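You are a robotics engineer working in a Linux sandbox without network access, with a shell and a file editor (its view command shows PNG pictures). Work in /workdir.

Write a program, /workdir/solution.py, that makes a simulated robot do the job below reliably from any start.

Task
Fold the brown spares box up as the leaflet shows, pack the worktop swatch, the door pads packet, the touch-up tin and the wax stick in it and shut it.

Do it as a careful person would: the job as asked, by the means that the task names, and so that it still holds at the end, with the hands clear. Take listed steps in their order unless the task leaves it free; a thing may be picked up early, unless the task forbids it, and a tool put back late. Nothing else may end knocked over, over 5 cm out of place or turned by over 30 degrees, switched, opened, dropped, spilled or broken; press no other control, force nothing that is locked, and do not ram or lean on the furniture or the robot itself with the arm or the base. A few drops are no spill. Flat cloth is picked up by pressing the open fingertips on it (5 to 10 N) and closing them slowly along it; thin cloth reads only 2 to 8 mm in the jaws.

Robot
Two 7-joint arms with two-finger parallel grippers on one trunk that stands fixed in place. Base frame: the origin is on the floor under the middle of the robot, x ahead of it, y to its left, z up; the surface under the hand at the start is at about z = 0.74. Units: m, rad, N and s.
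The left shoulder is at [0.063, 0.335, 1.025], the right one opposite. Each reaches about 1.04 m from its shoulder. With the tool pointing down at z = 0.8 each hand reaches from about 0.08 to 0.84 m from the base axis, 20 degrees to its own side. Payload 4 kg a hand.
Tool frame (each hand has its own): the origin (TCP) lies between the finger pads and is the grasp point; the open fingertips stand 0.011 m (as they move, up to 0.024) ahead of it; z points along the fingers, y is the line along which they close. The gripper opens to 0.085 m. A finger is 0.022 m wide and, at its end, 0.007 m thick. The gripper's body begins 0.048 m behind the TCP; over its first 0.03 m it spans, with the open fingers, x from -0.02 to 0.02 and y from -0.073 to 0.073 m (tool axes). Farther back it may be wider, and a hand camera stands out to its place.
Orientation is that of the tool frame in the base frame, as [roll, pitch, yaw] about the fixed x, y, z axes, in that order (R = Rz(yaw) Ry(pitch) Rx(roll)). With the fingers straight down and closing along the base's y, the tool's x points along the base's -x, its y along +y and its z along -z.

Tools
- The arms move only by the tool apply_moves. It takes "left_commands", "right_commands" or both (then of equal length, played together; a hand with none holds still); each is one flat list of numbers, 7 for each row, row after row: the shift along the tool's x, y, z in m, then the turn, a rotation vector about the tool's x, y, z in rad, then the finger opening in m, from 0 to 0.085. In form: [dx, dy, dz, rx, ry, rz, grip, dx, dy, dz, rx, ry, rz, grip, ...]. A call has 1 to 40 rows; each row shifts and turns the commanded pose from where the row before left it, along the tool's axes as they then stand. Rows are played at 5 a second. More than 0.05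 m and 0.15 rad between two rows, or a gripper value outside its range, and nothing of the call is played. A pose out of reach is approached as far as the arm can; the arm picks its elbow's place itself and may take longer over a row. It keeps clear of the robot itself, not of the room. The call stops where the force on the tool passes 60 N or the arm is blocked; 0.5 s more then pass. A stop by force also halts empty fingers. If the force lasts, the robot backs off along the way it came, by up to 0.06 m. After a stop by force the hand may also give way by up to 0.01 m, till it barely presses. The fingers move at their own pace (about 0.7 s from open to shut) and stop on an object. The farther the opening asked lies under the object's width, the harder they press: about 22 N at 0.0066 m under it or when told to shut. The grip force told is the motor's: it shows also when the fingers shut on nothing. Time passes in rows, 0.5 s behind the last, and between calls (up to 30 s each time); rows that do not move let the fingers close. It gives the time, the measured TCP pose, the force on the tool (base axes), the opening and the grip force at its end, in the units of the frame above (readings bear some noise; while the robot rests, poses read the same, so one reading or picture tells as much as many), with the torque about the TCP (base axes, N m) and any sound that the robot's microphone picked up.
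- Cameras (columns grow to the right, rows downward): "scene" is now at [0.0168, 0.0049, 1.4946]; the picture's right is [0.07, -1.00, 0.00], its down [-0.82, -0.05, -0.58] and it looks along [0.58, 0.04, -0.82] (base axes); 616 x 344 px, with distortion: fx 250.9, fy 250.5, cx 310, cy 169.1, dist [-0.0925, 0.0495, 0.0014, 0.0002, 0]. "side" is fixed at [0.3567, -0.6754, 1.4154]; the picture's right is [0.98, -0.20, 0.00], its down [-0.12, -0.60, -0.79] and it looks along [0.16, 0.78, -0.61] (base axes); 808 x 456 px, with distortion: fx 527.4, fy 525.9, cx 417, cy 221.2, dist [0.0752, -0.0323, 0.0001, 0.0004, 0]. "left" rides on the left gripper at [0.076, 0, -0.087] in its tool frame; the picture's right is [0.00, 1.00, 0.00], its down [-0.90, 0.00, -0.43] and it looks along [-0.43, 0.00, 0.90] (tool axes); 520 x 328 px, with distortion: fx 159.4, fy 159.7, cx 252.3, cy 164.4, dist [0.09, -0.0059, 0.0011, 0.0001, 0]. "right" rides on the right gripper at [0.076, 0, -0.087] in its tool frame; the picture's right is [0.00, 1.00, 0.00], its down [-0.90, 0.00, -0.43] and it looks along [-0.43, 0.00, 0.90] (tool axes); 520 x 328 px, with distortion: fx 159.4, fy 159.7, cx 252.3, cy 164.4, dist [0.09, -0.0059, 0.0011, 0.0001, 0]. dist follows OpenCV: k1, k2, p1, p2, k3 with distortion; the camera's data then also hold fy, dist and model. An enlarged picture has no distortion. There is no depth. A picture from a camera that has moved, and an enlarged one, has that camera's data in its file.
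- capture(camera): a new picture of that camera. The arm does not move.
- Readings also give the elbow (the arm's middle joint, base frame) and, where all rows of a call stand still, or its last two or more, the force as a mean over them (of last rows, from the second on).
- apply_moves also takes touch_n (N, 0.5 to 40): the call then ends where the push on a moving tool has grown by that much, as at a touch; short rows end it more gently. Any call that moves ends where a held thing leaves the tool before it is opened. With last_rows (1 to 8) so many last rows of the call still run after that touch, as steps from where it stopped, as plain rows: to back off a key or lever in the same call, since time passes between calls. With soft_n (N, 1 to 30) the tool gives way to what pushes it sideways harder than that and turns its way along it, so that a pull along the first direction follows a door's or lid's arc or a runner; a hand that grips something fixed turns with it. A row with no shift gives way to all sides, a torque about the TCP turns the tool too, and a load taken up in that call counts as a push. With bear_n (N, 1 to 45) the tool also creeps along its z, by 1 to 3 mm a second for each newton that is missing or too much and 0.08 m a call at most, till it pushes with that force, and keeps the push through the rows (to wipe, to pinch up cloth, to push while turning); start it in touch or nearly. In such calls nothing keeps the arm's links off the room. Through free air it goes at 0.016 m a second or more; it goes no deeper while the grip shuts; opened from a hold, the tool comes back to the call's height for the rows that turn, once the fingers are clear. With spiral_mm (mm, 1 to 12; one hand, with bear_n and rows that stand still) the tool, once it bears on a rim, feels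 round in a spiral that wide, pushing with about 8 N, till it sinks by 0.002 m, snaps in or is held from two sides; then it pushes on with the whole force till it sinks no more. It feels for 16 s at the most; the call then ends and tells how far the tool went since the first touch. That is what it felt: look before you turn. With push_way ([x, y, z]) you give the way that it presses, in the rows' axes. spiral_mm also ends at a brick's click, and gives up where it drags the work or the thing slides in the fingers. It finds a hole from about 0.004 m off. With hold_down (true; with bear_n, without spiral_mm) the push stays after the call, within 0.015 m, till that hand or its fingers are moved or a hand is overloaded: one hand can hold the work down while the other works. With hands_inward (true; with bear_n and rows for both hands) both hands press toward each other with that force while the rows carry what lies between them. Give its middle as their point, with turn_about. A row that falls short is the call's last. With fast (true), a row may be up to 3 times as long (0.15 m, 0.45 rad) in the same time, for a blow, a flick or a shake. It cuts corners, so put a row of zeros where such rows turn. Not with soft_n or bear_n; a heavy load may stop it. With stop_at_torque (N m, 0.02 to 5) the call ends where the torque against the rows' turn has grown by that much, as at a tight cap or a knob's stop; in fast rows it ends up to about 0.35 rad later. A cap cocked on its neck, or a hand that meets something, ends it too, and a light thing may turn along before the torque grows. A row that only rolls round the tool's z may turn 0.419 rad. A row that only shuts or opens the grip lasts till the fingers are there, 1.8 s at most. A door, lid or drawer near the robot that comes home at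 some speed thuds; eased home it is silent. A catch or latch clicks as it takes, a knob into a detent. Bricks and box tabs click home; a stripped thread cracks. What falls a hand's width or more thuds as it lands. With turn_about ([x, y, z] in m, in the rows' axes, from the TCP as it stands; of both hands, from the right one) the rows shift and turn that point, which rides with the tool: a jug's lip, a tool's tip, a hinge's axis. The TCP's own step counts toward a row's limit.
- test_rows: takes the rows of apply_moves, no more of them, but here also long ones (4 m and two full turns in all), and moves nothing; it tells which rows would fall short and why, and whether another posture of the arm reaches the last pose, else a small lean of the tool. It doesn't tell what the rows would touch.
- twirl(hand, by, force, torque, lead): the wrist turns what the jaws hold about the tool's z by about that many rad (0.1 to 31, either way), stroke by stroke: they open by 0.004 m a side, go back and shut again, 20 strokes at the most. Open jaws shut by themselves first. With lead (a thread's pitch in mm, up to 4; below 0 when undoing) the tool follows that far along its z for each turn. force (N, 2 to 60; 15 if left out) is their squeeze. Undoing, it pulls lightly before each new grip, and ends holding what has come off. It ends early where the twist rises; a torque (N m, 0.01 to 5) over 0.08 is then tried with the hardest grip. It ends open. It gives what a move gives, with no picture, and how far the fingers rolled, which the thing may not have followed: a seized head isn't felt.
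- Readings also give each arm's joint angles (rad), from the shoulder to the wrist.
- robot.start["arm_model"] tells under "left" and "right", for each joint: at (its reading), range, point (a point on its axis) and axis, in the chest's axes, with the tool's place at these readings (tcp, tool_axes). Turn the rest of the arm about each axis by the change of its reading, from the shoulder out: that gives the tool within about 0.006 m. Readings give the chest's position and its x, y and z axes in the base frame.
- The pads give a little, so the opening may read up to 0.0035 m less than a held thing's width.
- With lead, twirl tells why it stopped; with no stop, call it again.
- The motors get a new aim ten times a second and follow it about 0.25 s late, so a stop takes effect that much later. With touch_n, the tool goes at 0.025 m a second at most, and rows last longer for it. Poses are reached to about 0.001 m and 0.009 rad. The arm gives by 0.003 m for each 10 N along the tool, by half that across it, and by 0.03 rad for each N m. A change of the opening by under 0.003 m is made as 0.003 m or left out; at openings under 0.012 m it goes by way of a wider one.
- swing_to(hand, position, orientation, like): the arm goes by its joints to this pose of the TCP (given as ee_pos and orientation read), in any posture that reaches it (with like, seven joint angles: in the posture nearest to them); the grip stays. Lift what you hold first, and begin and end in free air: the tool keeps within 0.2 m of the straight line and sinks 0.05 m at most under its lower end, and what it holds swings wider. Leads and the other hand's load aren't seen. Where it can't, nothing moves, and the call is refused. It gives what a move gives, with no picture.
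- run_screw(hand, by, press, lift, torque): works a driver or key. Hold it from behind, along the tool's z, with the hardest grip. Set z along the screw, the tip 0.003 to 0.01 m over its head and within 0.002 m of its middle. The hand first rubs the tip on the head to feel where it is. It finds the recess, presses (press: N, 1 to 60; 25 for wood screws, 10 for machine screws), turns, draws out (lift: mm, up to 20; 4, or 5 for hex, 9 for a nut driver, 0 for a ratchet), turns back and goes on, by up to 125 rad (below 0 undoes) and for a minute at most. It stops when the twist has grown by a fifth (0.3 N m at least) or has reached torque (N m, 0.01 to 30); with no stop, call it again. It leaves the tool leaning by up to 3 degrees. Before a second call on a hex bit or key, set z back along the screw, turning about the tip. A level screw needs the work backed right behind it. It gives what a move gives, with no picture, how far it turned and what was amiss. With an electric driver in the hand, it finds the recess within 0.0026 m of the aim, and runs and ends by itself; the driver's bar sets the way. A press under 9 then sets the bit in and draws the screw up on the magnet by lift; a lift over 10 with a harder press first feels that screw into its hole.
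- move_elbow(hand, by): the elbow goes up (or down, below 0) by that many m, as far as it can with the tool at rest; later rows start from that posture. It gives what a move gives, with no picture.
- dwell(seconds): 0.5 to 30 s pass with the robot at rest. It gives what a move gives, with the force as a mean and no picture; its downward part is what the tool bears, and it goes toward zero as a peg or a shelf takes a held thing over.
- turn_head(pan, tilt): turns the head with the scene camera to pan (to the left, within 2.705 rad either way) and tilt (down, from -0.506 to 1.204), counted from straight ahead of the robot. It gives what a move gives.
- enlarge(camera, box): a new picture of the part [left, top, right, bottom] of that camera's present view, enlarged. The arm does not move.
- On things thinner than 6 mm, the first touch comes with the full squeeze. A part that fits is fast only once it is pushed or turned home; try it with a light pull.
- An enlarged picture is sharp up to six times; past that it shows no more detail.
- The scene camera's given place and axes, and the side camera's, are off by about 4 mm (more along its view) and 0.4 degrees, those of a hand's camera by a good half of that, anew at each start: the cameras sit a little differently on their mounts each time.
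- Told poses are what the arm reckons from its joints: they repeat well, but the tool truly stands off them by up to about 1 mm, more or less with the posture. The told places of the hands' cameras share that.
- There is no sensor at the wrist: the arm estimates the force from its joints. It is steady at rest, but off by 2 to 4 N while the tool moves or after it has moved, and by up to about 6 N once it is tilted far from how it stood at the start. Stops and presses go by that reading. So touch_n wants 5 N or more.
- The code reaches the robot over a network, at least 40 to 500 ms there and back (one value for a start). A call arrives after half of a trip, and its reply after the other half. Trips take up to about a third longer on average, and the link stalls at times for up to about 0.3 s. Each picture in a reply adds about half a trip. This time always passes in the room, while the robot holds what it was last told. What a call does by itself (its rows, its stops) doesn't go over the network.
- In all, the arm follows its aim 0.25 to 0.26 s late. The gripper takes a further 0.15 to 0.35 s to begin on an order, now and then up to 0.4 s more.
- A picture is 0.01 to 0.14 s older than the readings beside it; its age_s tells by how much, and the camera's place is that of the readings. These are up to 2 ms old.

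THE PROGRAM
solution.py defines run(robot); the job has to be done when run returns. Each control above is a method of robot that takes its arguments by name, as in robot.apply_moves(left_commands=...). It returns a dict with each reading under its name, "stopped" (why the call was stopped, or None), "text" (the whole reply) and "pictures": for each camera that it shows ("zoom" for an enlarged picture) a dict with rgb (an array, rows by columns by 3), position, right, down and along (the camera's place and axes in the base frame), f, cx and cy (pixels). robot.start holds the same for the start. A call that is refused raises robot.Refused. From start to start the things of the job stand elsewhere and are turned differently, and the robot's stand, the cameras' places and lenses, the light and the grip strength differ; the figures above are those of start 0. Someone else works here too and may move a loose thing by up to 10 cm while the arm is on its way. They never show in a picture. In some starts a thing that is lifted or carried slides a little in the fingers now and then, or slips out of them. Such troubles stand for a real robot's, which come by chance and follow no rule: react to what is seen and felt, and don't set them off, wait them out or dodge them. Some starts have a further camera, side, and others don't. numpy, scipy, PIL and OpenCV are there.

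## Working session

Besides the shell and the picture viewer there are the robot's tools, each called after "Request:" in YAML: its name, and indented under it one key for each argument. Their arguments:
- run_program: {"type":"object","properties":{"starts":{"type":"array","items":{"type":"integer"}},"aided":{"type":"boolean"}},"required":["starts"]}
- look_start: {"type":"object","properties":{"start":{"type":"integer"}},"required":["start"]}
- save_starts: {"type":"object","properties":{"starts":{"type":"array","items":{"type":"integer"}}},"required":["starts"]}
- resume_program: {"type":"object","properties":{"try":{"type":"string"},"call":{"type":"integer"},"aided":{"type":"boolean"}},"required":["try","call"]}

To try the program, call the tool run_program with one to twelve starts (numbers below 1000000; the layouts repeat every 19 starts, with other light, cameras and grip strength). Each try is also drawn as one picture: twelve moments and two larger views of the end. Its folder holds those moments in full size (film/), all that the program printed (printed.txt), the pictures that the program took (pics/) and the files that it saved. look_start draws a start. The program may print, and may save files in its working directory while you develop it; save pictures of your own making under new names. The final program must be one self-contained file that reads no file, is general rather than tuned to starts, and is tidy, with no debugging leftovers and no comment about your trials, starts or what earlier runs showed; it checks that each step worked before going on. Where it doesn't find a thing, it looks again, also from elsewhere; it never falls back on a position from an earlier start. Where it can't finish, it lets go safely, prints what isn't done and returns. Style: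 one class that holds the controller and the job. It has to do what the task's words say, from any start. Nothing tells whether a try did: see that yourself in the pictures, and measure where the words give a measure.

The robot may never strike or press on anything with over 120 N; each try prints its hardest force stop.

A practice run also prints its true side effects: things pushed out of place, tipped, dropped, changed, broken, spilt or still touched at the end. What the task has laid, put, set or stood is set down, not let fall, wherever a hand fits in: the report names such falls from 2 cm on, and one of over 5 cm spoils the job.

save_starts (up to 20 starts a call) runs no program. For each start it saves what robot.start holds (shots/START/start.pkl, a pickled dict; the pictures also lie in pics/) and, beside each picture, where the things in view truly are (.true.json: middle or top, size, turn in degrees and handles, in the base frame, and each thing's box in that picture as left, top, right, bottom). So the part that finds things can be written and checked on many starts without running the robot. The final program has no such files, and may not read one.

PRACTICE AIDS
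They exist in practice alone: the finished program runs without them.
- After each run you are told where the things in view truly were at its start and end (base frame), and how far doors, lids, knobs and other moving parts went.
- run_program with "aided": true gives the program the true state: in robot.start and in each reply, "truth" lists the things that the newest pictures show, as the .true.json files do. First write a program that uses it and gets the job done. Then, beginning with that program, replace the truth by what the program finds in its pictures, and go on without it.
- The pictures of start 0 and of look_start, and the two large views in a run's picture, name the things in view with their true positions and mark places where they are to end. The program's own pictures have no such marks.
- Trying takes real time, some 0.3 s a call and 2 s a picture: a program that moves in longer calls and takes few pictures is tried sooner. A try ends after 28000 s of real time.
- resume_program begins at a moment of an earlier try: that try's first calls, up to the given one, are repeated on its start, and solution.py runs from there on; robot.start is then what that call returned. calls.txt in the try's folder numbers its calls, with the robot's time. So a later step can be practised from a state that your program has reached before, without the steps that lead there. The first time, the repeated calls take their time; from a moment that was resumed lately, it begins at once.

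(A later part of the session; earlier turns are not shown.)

View /workdir/dev/v.png

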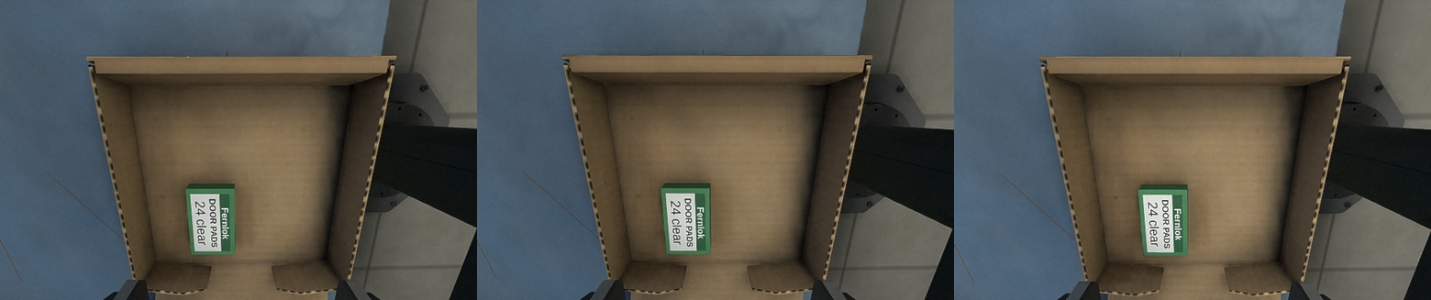

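```bash
cd /workdir && ls -la . src dev && wc -l src/*
```

```text
.:
total 52
drwxr-xr-x  9 agent agent  4096 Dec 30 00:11 .
drwxr-xr-x 22 root  root   4096 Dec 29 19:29 ..
drwxr-xr-x  2 agent agent  4096 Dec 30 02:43 __pycache__
drwxr-xr-x  2 agent agent  4096 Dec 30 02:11 dev
drwxr-xr-x  2 agent agent  4096 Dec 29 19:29 pics
drwxr-xr-x 73 agent agent  4096 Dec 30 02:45 runs
drwxr-xr-x 21 agent agent  4096 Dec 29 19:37 shots
-rw-r--r--  1 agent agent   172 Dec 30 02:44 solution.py
drwxr-xr-x  2 agent agent  4096 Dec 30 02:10 src
drwxr-xr-x  3 agent agent  4096 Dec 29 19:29 start0

dev:
total 177988
drwxr-xr-x 2 agent agent      4096 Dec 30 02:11 .
drwxr-xr-x 9 agent agent      4096 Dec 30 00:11 ..
-rw-r--r-- 1 agent agent 179344278 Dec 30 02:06 angles.pkl
-rw-r--r-- 1 agent agent       968 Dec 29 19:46 e1.py
-rw-r--r-- 1 agent agent       129 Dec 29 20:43 e10.py
-rw-r--r-- 1 agent agent       414 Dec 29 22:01 e11.py
-rw-r--r-- 1 agent agent      1077 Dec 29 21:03 e12.py
-rw-r--r-- 1 agent agent       698 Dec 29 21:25 e13.py
-rw-r--r-- 1 agent agent       480 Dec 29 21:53 e14.py
-rw-r--r-- 1 agent agent       539 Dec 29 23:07 e15.py
-rw-r--r-- 1 agent agent        97 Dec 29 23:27 e16.py
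-rw-r--r-- 1 agent agent       440 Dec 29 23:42 e17.py
-rw-r--r-- 1 agent agent       739 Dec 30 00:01 e18.py
-rw-r--r-- 1 agent agent      1049 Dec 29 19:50 e2.py
-rw-r--r-- 1 agent agent      1256 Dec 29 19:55 e3.py
-rw-r--r-- 1 agent agent       977 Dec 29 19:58 e4.py
-rw-r--r-- 1 agent agent      1401 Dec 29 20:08 e5.py
-rw-r--r-- 1 agent agent       198 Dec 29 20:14 e6.py
-rw-r--r-- 1 agent agent       150 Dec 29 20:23 e7.py
-rw-r--r-- 1 agent agent       817 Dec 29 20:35 e8.py
-rw-r--r-- 1 agent agent       157 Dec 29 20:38 e9.py
-rw-r--r-- 1 agent agent      1341 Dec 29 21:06 fitk.py
-rw-r--r-- 1 agent agent        44 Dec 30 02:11 full.py
-rw-r--r-- 1 agent agent      4989 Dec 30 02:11 h.py
-rw-r--r-- 1 agent agent      2324 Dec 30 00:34 lay.py
-rw-r--r-- 1 agent agent       987 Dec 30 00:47 lay2.py
-rw-r--r-- 1 agent agent      1130 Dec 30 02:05 ld.py
-rw-r--r-- 1 agent agent      8348 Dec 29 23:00 lib.py
-rwxr-xr-x 1 agent agent       154 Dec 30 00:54 mk.sh
-rw-r--r-- 1 agent agent       552 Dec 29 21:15 mont.py
-rwxr-xr-x 1 agent agent       178 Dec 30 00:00 p.sh
-rw-r--r-- 1 agent agent   2141569 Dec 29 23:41 plan.png
-rw-r--r-- 1 agent agent       614 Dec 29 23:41 plan.py
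-rwxr-xr-x 1 agent agent       425 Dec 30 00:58 rs.sh
-rw-r--r-- 1 agent agent      1429 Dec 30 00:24 rv.py
-rw-r--r-- 1 agent agent      9964 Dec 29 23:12 st.py
-rw-r--r-- 1 agent agent      9964 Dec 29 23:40 st_ok044.py
-rw-r--r-- 1 agent agent      9366 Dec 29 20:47 st_old.py
-rw-r--r-- 1 agent agent      1070 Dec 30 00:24 stat.py
-rw-r--r-- 1 agent agent       771 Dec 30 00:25 t1.py
-rw-r--r-- 1 agent agent      2106 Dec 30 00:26 t2.py
-rw-r--r-- 1 agent agent      1234 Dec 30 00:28 t3.py
-rw-r--r-- 1 agent agent       956 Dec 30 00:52 t4.py
-rw-r--r-- 1 agent agent      1785 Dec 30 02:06 t5.py
-rw-r--r-- 1 agent agent      1069 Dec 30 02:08 t6.py
-rw-r--r-- 1 agent agent       982 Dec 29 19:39 util.py
-rw-r--r-- 1 agent agent    517792 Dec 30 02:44 v.png
-rw-r--r-- 1 agent agent       424 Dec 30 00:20 vv.py
-rw-r--r-- 1 agent agent      1268 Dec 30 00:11 x1.py
-rw-r--r-- 1 agent agent       938 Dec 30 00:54 x2.py
-rw-r--r-- 1 agent agent      1214 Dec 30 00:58 x3.py
-rw-r--r-- 1 agent agent       214 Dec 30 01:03 x4.py
-rw-r--r-- 1 agent agent       182 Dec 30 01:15 x5.py
-rw-r--r-- 1 agent agent       524 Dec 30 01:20 x6.py
-rw-r--r-- 1 agent agent       351 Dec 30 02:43 x7.py

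src:
total 88
drwxr-xr-x 2 agent agent  4096 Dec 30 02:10 .
drwxr-xr-x 9 agent agent  4096 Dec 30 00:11 ..
-rw-r--r-- 1 agent agent 17118 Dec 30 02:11 a_head.py
-rw-r--r-- 1 agent agent  8671 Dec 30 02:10 b_motion.py
-rw-r--r-- 1 agent agent  8247 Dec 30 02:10 c_cam.py
-rw-r--r-- 1 agent agent  8411 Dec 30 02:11 d_items.py
-rw-r--r-- 1 agent agent 13830 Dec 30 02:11 e_fold.py
-rw-r--r-- 1 agent agent  4933 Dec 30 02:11 f_job.py
  385 src/a_head.py
  174 src/b_motion.py
  147 src/c_cam.py
  153 src/d_items.py
  242 src/e_fold.py
  105 src/f_job.py
 1206 total
```

```bash
cd /workdir && cat src/a_head.py src/b_motion.py
```

```text
"""Folds the spares box, packs the four spares in it and shuts it.

Lengths are in mm, angles in degrees and forces in N. Heights count from the table top.
The world is mirrored where need be, so that the blank's lid always lies toward +y: the
hand on that side is LID, the other is FRONT. The box frame has its origin under the
middle of the box's floor and its y toward the lid.
"""
import re
from collections import namedtuple
from contextlib import suppress
from functools import partial
from itertools import product

import cv2
import numpy as np
from scipy.ndimage import distance_transform_edt
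from scipy.optimize import least_squares
from scipy.spatial.transform import Rotation

LID, FRONT, HEAD = 1, -1, 0
HANDS = (LID, FRONT)
TABLE_HEIGHT = 740.0
SHOULDER = np.array([63.0, 335.0, 285.0])
WRIST_REACH, WRIST_TO_TCP = 705, 310
WORLD = (0.0, 0.0, 0.0)
OVER_EDGE = 110  # from the table's edge to the box's middle: the near side and wing stand over the edge
WORK_ROOM = [(-200, -255, 0), (200, -255, 0), (200, 395, 0), (-200, 395, 0)]
CARRY, OVER_WALL = 32, 66
TRIES = 4
MOST_GIVE = 32
CARD = 3.0
FINGER_HALF = 11
PAD_GIVE = 1.5
BITE = 24
SIDES = {1: "far", -1: "near"}
ENDS = {LID: "back", FRONT: "front"}
CARD_WARMTH, TABLE_WARMTH = 0.55, 0.25

# A waypoint of one hand; what is None stays as it is. turn is (azimuth of the hand's
# camera, lean toward +x, lean toward +y); force is what the tool is to push with there.
Pose = namedtuple("Pose", "tcp turn grip force", defaults=(None, None, None, None))

# A picture without distortion, with its camera's name, place, axes and lens.
View = namedtuple("View", "camera rgb origin axes focus centre")

# A step of the job: meant holds the angles at which it is to leave its creases.
Step = namedtuple("Step", "what act done meant at_station", defaults=((), False))

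# What a hand carries: its width in the jaws, and the hand's poses from the grasp on.
Load = namedtuple("Load", "name hand width trail")

# Colours are multiples of the table's. A label is (length, width, shift across). A berth is
# the item's frame in the box; packed in this order, each leaves room for the next one's fingers.
Item = namedtuple("Item", "length width height colour label berth")
TABLE, BROWN, PRINT = (1.0, 1.0, 1.0), (1.85, 1.38, 0.95), (1.85, 1.55, 1.3)
TIN = "touch-up tin"
ITEMS = {"door pads packet": Item(65, 45, 20, (0.8, 1.1, 0.65), (58, 28, 4.5), (28, 35, 90)),
         TIN: Item(50, 50, 26, (0.66, 0.7, 0.8), (35, 17, 0), (-34, 38, -26)),
         "worktop swatch": Item(70, 45, 20, (2.1, 1.75, 1.45), (0, 0, 0), (-28, -29, 90)),
         "wax stick": Item(75, 20, 18, (1.75, 1.05, 0.65), (44, 20, 0), (38, -29, 0))}


class Setback(Exception):
    """A step did not work as meant."""


def cos(angle):
    return np.cos(np.radians(angle))


def sin(angle):
    return np.sin(np.radians(angle))


def heading(angle):
    return np.array([cos(angle), sin(angle)])


def bearing(vector):
    return np.degrees(np.arctan2(vector[1], vector[0]))


def wrap(angle):
    return (angle + 180) % 360 - 180


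def rotation(vector):
    return cv2.Rodrigues(np.radians(np.asarray(vector, float)))[0]


def spin(angle):
    return rotation((0, 0, angle))


def to_world(frame, points):
    return np.asarray(points, float) @ spin(frame[2]).T + (frame[0], frame[1], 0)


def to_frame(frame, points):
    return (np.asarray(points, float) - (frame[0], frame[1], 0)) @ spin(frame[2])


def tool_axes(turn):
    return rotation((-turn[2], turn[1], 0)) @ spin(turn[0]) @ np.diag([1.0, -1.0, -1.0])


def finger_length(grip):
    """How far the fingertips stand ahead of the TCP; the jaws swing on 57 mm links."""
    return 11 + (np.sqrt(57.15 ** 2 - (grip / 2 - 5) ** 2) - 43.1) * 13 / 13.85


def tip(point, turn, grip=0, force=None, across=0):
    """The waypoint that puts the fingertips, or a point across from their middle, here."""
    offset = tool_axes(turn) @ (0, across, finger_length(grip))
    return Pose(np.asarray(point, float) - offset, turn, grip, force)


def within_reach(hand, tcp):
    out = (tcp - SHOULDER * (1, hand, 1)) * (1, 1, 0)
    return tcp - out * max(0, 1 - 600 / np.linalg.norm(out))


def band(*right_half):
    return [*right_half, *((-x, y) for x, y in right_half[::-1])]


def blank_panels():
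    """Each panel's parent and its rim on the flat blank; the rim starts and ends on its crease."""
    panels = {"floor": (None, band((91.6, -86.6), (91.6, 86.6))),
              "front": ("floor", band((91.5, -86.6), (91.5, -141.6))),
              "top": ("front", band((89, -141.6), (89, -148.3))),
              "inner": ("top", band((89, -148.3), (86.1, -201.2), (68, -201.2), (66, -204.2), (34, -204.2),
                                    (32, -201.2))),
              "back": ("floor", band((91.5, 86.6), (91.5, 141.7))),
              "lid": ("back", band((87, 141.7), (87, 304.7))),
              "flap": ("lid", band((82.8, 304.7), (71, 352)))}
    for side, name in SIDES.items():
        panels[f"{name} side"] = ("floor", np.multiply(
            [(91.6, -84.5), (146.7, -84.5), (146.7, 84.5), (91.6, 84.5)], (side, 1)))
        panels[f"{name} wing"] = ("lid", np.multiply(
            [(87, 147), (97, 150.3), (106, 156.6), (117, 169), (127, 184), (134.5, 201), (134.5, 280), (87, 299)],
            (side, 1)))
        for end, end_name in ENDS.items():
            panels[f"{name} {end_name} ear"] = (f"{name} side", np.multiply(
                [(93.5, 83.3), (93.5, 143), (135, 143), (145, 123), (145, 83.3)], (side, end)))
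    return {name: (parent, np.insert(np.array(rim, float), 2, CARD / 2, axis=1))
            for name, (parent, rim) in panels.items()}


PANELS = blank_panels()


def fold_up(folds):
    """Each panel's rim and its normal in the box frame, with the creases at these angles."""
    placed, shape = {None: (np.eye(3), np.zeros(3))}, {}
    for name, (parent, rim) in PANELS.items():
        crease, out = rim[0] - rim[-1], rim[1] - rim[0]
        crease *= np.sign(crease[0] * out[1] - crease[1] * out[0]) / np.linalg.norm(crease)
        bend, (axes, origin) = rotation(crease * folds.get(name, 0)), placed[parent]
        axes, origin = placed[name] = axes @ bend, origin + axes @ (rim[0] - bend @ rim[0])
        shape[name] = (rim @ axes.T + origin, axes[:, 2])
    return shape


def project(view, points):
    rays = (points - view.origin) @ view.axes.T
    return rays[..., :2] / np.maximum(rays[..., 2:], 1) * view.focus + view.centre


def sample(image, pixels):
    return cv2.remap(image, pixels.astype(np.float32), None, cv2.INTER_LINEAR, borderValue=(np.nan,) * 3)


def warmth(rgb):
    return np.log(rgb[..., 0] / rgb[..., 2])


def table_colour(picture):
    """The mean colour of the bluest part of a picture."""
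    bright = picture[picture.max(2) > 50] + 10.0
    return bright[np.argsort(warmth(bright))[len(bright) // 50:len(bright) // 7]].mean(0)


def evidence(rgb):
    """1 on card, -1 on the table and 0 on anything else; colours count from the table's."""
    lit, warm = rgb.mean(-1) > 0.55, warmth(rgb)
    return lit * ((warm > CARD_WARMTH) * 1.0 - (warm < TABLE_WARMTH))


def corrected(view, error):
    """The view with its camera shifted and turned by so much, in the camera's axes."""
    return view._replace(origin=view.origin + error[:3] @ view.axes, axes=rotation(error[3:]) @ view.axes)


def silhouette(polygons, size):
    mask = np.zeros(size[:2], np.uint8)
    for polygon in polygons:
        cv2.fillPoly(mask, [np.round(np.clip(polygon, -9999, 9999) * 16).astype(np.int32)], 1, shift=4)
    return mask


def rim_marks(rim):
    """Weights of a rim's corners that give points along its cut edges, and each edge's way."""
    points, ways, corners = [], [], np.eye(len(rim))
    for index, length in enumerate(np.linalg.norm(np.diff(rim, axis=0), axis=1)):
        way = corners[index + 1] - corners[index]
        for part in np.linspace(0, 1, int(length / 5) + 2)[1:-1]:
            points.append(corners[index] + way * part)
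            ways.append(way / length)
    return np.array(points), np.array(ways)


MARKS = {name: rim_marks(rim) for name, (_, rim) in PANELS.items()}


def rims(frame, folds):
    """For points along all rims: the point, its rim's way, half the card's thickness, the panel's middle."""
    marks = []
    for name, (rim, normal) in fold_up(folds).items():
        points, ways = (weights @ rim for weights in MARKS[name])
        marks.append(np.stack(np.broadcast_arrays(points, ways, normal * CARD / 2, rim.mean(0) - points)))
    marks = np.concatenate(marks, axis=1) @ spin(frame[2]).T
    marks[0] += (frame[0], frame[1], 0)
    return marks


def find_outline(view, frame, folds, reach):
    """Finds the card's outline within reach of the model's. Gives which rim points were
    found, the outward way at each, and how far along that way the outline lies."""
    points, ways, _, inward = rims(frame, folds)
    pixels = project(view, points)
    out = (project(view, points + ways) - pixels)[:, ::-1] * (1, -1)
    out *= -np.sign((out * (project(view, points + inward) - pixels)).sum(1, keepdims=True))
    out /= np.linalg.norm(out, axis=1, keepdims=True) + 1e-9
    mask = silhouette([project(view, to_world(frame, rim)) for rim, _ in fold_up(folds).values()], view.rgb.shape)
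    free = sample(mask.astype(np.float32), pixels[:, None] + out[:, None] * [[2.5], [5], [8]]).sum(1) == 0
    span = int(2 * reach * view.focus / np.linalg.norm(points.mean(0) - view.origin)) + 10
    steps = np.arange(-span, span + 1) / 2
    colours = np.nan_to_num(sample(view.rgb, pixels[:, None] + out[:, None] * steps[:, None]), nan=0.01)
    warm, lit = warmth(colours), colours.mean(2) > 0.5
    drop = (warm[:, 6:-10] - warm[:, 10:-6]) * (1 - 0.5 * (steps[8:-8] / steps[-1]) ** 2)
    drop *= lit[:, :-16] & lit[:, 16:] & (warm[:, :-16] > CARD_WARMTH) & (warm[:, :-16] - warm[:, 16:] > 0.3)
    found = np.flatnonzero(free & (drop.max(1) > 0.06))
    start = drop[found].argmax(1)
    window = np.take_along_axis(warm[found], start[:, None] + np.arange(17), axis=1)
    share = np.clip((window - window[:, -1:]) / (window[:, :1] - window[:, -1:]), 0, 1)
    return found, out[found], (pixels * out).sum(1)[found] + steps[start] + share.sum(1) / 2 - 0.25


def outline_misses(view, marks, outline):
    """By how many pixels the model's rims miss the outline that was found."""
    found, out, target = outline
    points, thickness = marks[0, found], marks[2, found]
    faces = [(project(view, points + sign * thickness) * out).sum(1) for sign in (1, -1)]
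    return np.maximum(*faces) - target


def grid(centre, half_size, step, z):
    """Points of a level plane; rows run along x and columns along y."""
    x, y = (middle + step * np.arange(-(half // step), half // step + 1) for middle, half in zip(centre, half_size))
    return np.stack(np.broadcast_arrays(x[:, None], y[None], z), -1).astype(float)


def plan(views, points):
    """The colours that the views show at these points."""
    colours = np.full(points.shape, np.nan, np.float32)
    for view in views:
        colours = np.where(np.isnan(colours), sample(view.rgb, project(view, points)), colours)
    return np.nan_to_num(colours, nan=0.3)


def best_match(image, template, method, mask=None):
    """The best score of a template in an image, and the pixel under the template's middle."""
    scores = cv2.matchTemplate(image.astype(np.float32), template.astype(np.float32), method, mask=mask)
    scores[~np.isfinite(scores)] = 0
    corner = np.unravel_index(scores.argmax(), scores.shape)
    return scores[corner], tuple(np.add(corner, np.array(template.shape[:2]) // 2))


def search_box(views, folds, guess, half_size, yaws, step=4):
    """The rough frame of the box, from its silhouette as the head sees it on the table."""
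    eye, points = views[0].origin, grid(guess, np.add(half_size, 400), step, 0)
    seen, middle, best = evidence(plan(views, points)), 400 // step, (-np.inf, None)
    for yaw in yaws:
        corners = [to_world((*guess[:2], yaw), rim) for rim, _ in fold_up(folds).values()]
        shadows = [eye + (rim - eye) * eye[2] / (eye[2] - rim[:, 2:]) for rim in corners]
        mask = silhouette([(rim[:, :2] - guess[:2])[:, ::-1] / step + middle for rim in shadows], (2 * middle + 1,) * 2)
        score, pixel = best_match(seen, 2.0 * mask - cv2.dilate(mask, np.ones((9, 9))), cv2.TM_CCORR)
        if score > best[0]:
            best = score, np.array([*points[pixel][:2], yaw])
    return best[1]


def features(rgb):
    red, green, blue = np.moveaxis(np.log(rgb), -1, 0)
    return np.stack([(red + green + blue) / 3, red - blue, 2 * green - red - blue], -1)


def edginess(rgb):
    """From 0 to 1, how sharply brightness or warmth changes at each pixel."""
    tones = features(rgb)[..., :2]
    slope = np.sqrt((cv2.Sobel(tones, -1, 1, 0) ** 2 + cv2.Sobel(tones, -1, 0, 1) ** 2).sum(-1)) / 8
    return cv2.GaussianBlur(np.minimum(slope / 0.06, 1), (0, 0), 1.5)


def search_folds(views, frame, folds, creases):
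    """Turns these creases in turn till the model's rims lie on the views' edges. Gives how well they do."""
    def score(trial):
        points = rims(frame, trial)[0]
        return sum(np.nan_to_num(sample(image, project(view, points)[None]), nan=0.3).mean()
                   for view, image in zip(views, edges))

    edges = [edginess(view.rgb) for view in views]
    for name in [*creases] * min(2, len(creases)):
        angles = [folds.get(name, 0), *range(-30 if "ear" in name else 0, 112, 4)]
        folds = max(({**folds, name: angle} for angle in angles), key=score)
    return score(folds), folds


def gap_to(name, frame, points):
    """How far these points lie outside the item's outline."""
    item, (x, y, _) = ITEMS[name], np.moveaxis(to_frame(frame, points), -1, 0)
    if name == TIN:
        return np.hypot(x, y) - item.width / 2
    return np.maximum(abs(x) - item.length / 2, abs(y) - item.width / 2)


def likeness(name, yaw, slant, step, ground):
    """How an item looks on a plan at its top's height, where its foot is seen shifted by slant,
    and the mask of it with a little ground round it. The tin's side, half labelled, is left out."""
    item, points = ITEMS[name], grid((0, 0), (60, 60), step, 0)
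    colours, mask = np.ones(points.shape) * ground, np.zeros(points.shape[:2], np.float32)
    for depth in np.linspace(1, 0, 8):
        frame = (*depth * slant, yaw)
        outside, (x, y, _) = gap_to(name, frame, points), np.moveaxis(to_frame(frame, points), -1, 0)
        off_label = np.maximum(abs(x) - item.label[0] / 2, abs(y - item.label[2]) - item.label[1] / 2)
        for distance, colour in ((outside, item.colour), (off_label, PRINT)):
            share = np.clip(0.5 - distance / step, 0, 1)[..., None]
            colours += share * (np.multiply(colour, 0.6 if depth else 1) - colours)
        mask[outside < 7] = 1
    if name == TIN:
        mask[(outside > -1) & (points[..., :2] @ slant > 0)] = 0
    return cv2.GaussianBlur(features(colours), (0, 0), 0.7), mask


def match_item(name, views, centre, half_size, yaws, step, foot, ground, others):
    """The likeness, from 0 to 1, and the frame of the item's best match round this centre."""
    top, eye = foot + ITEMS[name].height, views[0].origin
    points = grid(centre, np.add(half_size, 60), step, top)
    colours = plan(views, points)
    for other, frame in others.items():
        colours[gap_to(other, frame, points) < 3] = ground
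    seen, slant = features(colours), (eye[:2] - centre[:2]) * (top - foot) / (eye[2] - foot)
    best = (-np.inf, None)
    for yaw in yaws:
        template, mask = likeness(name, yaw, slant, step, ground)
        score, pixel = best_match(seen, template, cv2.TM_CCOEFF_NORMED, mask)
        if score > best[0]:
            best = score, np.array([*points[pixel][:2], yaw])
    return best


def find_item(name, views, centre, half_size, others, foot=0, ground=TABLE):
    """The item's frame, or None where nothing round this centre is like it."""
    ends = np.array([[0], [180]] if ITEMS[name].label[2] else [[0]])
    yaws = (ends + np.arange(0, 180, 15)).ravel()
    _, frame = match_item(name, views, np.asarray(centre), half_size, yaws, 3, foot, ground, others)
    yaws = (ends + frame[2] + np.arange(-10, 11, 2)).ravel()
    score, frame = match_item(name, views, frame, (10, 10), yaws, 0.8, foot, ground, others)
    return frame if score > 0.73 else None


def block(frame, half_size, height=0):
    """The corners of an upright block."""
    return to_world(frame, [(x * half_size[0], y * half_size[1], z)
                            for x in (-1, 1) for y in (-1, 1) for z in (0, height)])


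def wall_point(front, inner, out):
    """(y, z) on the inner wall's outer face, this far out from its crease. The front wall is
    raised by front; inner is the bend of the two creases above it together."""
    def along(angle):
        return heading(180 - angle)
    top = front + np.clip(inner - 12, inner / 2, 90)
    return (-86.6, 1.5) + 55 * along(front) + 6.7 * along(top) + out * along(front + inner) + 1.5 * along(front + inner - 90)
class BoxPacker:
    def __init__(self, robot):
        self.robot = robot
        self.reply = robot.start
        self.flip = 1
        self.box = WORLD
        self.clicks = 0
        self.aim = {}
        self.lenses = {}
        self.errors = {}
        self.station = WORLD
        self.folds = {}
        self.items = {}
        self.packed = {}
        self.load = None
        self.latched = False
        self.read_aims()

    # ---------------------------------------------------------------- arms

    def arm(self, hand):
        return "left" if hand * self.flip > 0 else "right"

    def mirror(self):
        return np.diag([1.0, self.flip, 1.0])

    def from_base(self, position):
        return self.mirror() @ position * 1000 - (0, 0, TABLE_HEIGHT)

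    def reading(self, hand, name):
        return np.array(self.reply[f"{self.arm(hand)}_{name}"])

    def tcp(self, hand, frame=None):
        return to_frame(frame or self.box, self.from_base(self.reading(hand, "ee_pos")))

    def axes(self, hand):
        told = Rotation.from_euler("xyz", self.reading(hand, "orientation")).as_matrix()
        return self.mirror() @ told @ self.mirror()

    def push(self, hand):
        """The force with which the tool pushes, in the box's axes."""
        return -self.mirror() @ self.reading(hand, "ft_force") @ spin(self.box[2])

    def opening(self, hand):
        return 1000 * float(self.reading(hand, "width"))

    def measured(self, hand):
        """The hand's pose as read; the wrist's joint tells how far round it has turned."""
        axes, tcp = self.axes(hand), self.tcp(hand, WORLD)
        lean = np.degrees(np.arccos(np.clip(-axes[2, 2], -1, 1))) * heading(bearing(-axes[:, 2]))
        azimuth = bearing(rotation((lean[1], -lean[0], 0)) @ axes[:, 0])
        forearm = bearing(tcp - self.from_base(self.reading(hand, "elbow")))
        wound = forearm - hand * np.degrees(self.reading(hand, "joint angles")[6])
        grip = self.aim[hand].grip if hand in self.aim else min(85, self.opening(hand))
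        return Pose(tcp, np.array([wound + wrap(azimuth - wound), *lean]), grip)

    def read_aims(self, hands=HANDS):
        for hand in hands:
            self.aim[hand] = self.measured(hand)

    def sag(self, hand, tcp):
        """The arm's compliance at this place, in mm for each N."""
        out, up = (tcp - SHOULDER * (1, hand, 1)) * (0.001, 0.001, 0), np.array([0, 0, 1.0])
        return np.diag([0.72, 0.72, 1.2 * np.linalg.norm(out)]) + 0.45 * (np.outer(out, up) + np.outer(up, out))

    def resolve(self, hand, pose, before, frame):
        """A waypoint as a full pose in the world, aimed past its place by what the arm gives."""
        tcp = before.tcp if pose.tcp is None else to_world(frame, pose.tcp)
        if pose.force is not None:
            give = self.sag(hand, tcp) @ spin(frame[2]) @ pose.force
            tcp = tcp + give * MOST_GIVE / max(MOST_GIVE, np.linalg.norm(give))
        turn = before.turn
        if pose.turn is not None:
            turn = np.array([pose.turn[0] + frame[2], *spin(frame[2])[:2, :2] @ pose.turn[1:]])
        return Pose(tcp, turn, before.grip if pose.grip is None else pose.grip)

    def rows(self, start, poses):
        """The robot's rows that lead from start through these poses."""
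        rows, tcp, axes = [], start.tcp, tool_axes(start.turn)
        for pose in poses:
            target = tool_axes(pose.turn)
            turn = Rotation.from_matrix(self.mirror() @ axes.T @ target @ self.mirror()).as_rotvec()
            rows += [*self.mirror() @ axes.T @ (pose.tcp - tcp) / 1000, *turn, pose.grip / 1000]
            tcp, axes = pose.tcp, target
        return [float(number) for number in rows]

    def go(self, ways, step=40, frame=None, **options):
        """Moves the hands together, each through its list of waypoints in the box frame."""
        last = {hand: self.aim[hand] for hand in ways}
        paths = {hand: [] for hand in ways}
        for index in range(max(map(len, ways.values()))):
            goals = {hand: self.resolve(hand, way[index], last[hand], frame or self.box)
                     if index < len(way) else last[hand] for hand, way in ways.items()}
            count = 1
            for hand, goal in goals.items():
                turn = goal.turn - last[hand].turn
                count = max(count, np.linalg.norm(goal.tcp - last[hand].tcp) / step,
                            (abs(turn[0]) + np.linalg.norm(turn[1:])) / 7.5)
            for hand, goal in goals.items():
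                tcp, turn = last[hand][:2]
                paths[hand] += [Pose(tcp + (goal.tcp - tcp) * part, turn + (goal.turn - turn) * part, goal.grip)
                                for part in np.linspace(0, 1, int(np.ceil(count)) + 1)[1:]]
            last = goals
        return self.play(paths, step, **options)

    def play(self, paths, step, lenient=False, **options):
        """Plays close-set poses. Tells whether a touch ended them; other stops are setbacks."""
        while next(iter(paths.values())):
            commands = {f"{self.arm(hand)}_commands": self.rows(self.aim[hand], path[:40])
                        for hand, path in paths.items()}
            stop = self.hear(self.robot.apply_moves(**commands, **options))
            if stop:
                idle = {hand: [self.aim[hand]] for hand in HANDS if hand not in paths}
                self.read_aims()
                if "held thing left" in stop and not self.load:
                    row = int(re.search(r"row (\d+)", self.reply["text"]).group(1))
                    rest = {hand: path[min(max(1, row - 1), len(path) - 1):] for hand, path in paths.items()}
                    return self.go({**rest, **idle}, step, WORLD, lenient=lenient, **options)
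                if "touch_n" not in options or "held thing left" in stop:
                    raise Setback(f"the move was stopped: {stop}")
                if idle:
                    self.go(idle, 5, WORLD)
                return True
            if "out of reach" in self.reply["text"]:
                self.read_aims(paths)
                if lenient:
                    return False
                raise Setback("a pose was out of reach")
            for hand, path in paths.items():
                self.aim[hand] = path[:40][-1]
            paths = {hand: path[40:] for hand, path in paths.items()}
        return False

    def hear(self, reply):
        self.reply = reply
        self.clicks += sum(line.count("click") for line in reply["text"].splitlines() if "heard" in line)
        return reply["stopped"]

    def settle(self, *hands):
        """Takes out what the sum of the rows has drifted; for hands in free air."""
        goals = {hand: [self.aim[hand]] for hand in hands}
        self.read_aims(hands)
        self.go(goals, frame=WORLD)

    def bear_down(self, hand, force, grip, rows=8):
        """Presses straight down with this force while the jaws go to this opening."""
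        down = self.mirror() @ self.axes(hand).T @ (0, 0, -1)
        self.hear(self.robot.apply_moves(**{f"{self.arm(hand)}_commands": [0, 0, 0, 0, 0, 0, grip / 1000] * rows},
                                         bear_n=force, push_way=down.tolist()))
        self.aim[hand] = self.measured(hand)._replace(grip=grip)

    def swing(self, hand, tcp, azimuth=0):
        """Brings the raised hand to this place with the elbow up and the wrist unwound."""
        inward = -hand * bearing(tcp - SHOULDER * (1, hand, 1))
        axes = self.mirror() @ tool_axes((azimuth, 0, 0)) @ self.mirror()
        posture = np.radians([inward, 25, 0, 90, 0, 65, -hand * azimuth - inward])
        try:
            self.hear(self.robot.swing_to(
                hand=self.arm(hand), position=(self.mirror() @ (tcp + (0, 0, TABLE_HEIGHT)) / 1000).tolist(),
                orientation=Rotation.from_matrix(axes).as_euler("xyz").tolist(), like=posture.tolist()))
            self.read_aims([hand])
        except self.robot.Refused:
            self.go({hand: [Pose(tcp, (azimuth, 0, 0))]}, frame=WORLD)

    def rise(self, hands, z):
        """Takes the push off these hands and lifts them straight up, as far as they reach."""
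        self.go({hand: [self.measured(hand)] for hand in hands}, 8, WORLD, lenient=True)
        self.go({hand: [Pose(np.maximum(self.aim[hand].tcp, (-np.inf, -np.inf, z)))] for hand in hands}, 25, WORLD,
                lenient=True)

    def stand_back(self, x, y, azimuth=0):
        """Takes each hand up and out to its own side, open."""
        self.rise(HANDS, 150)
        self.go({hand: [Pose((x, y[0] + hand * y[1], 235), (hand * azimuth, 0, 0), 85)] for hand in HANDS}, frame=WORLD)
```

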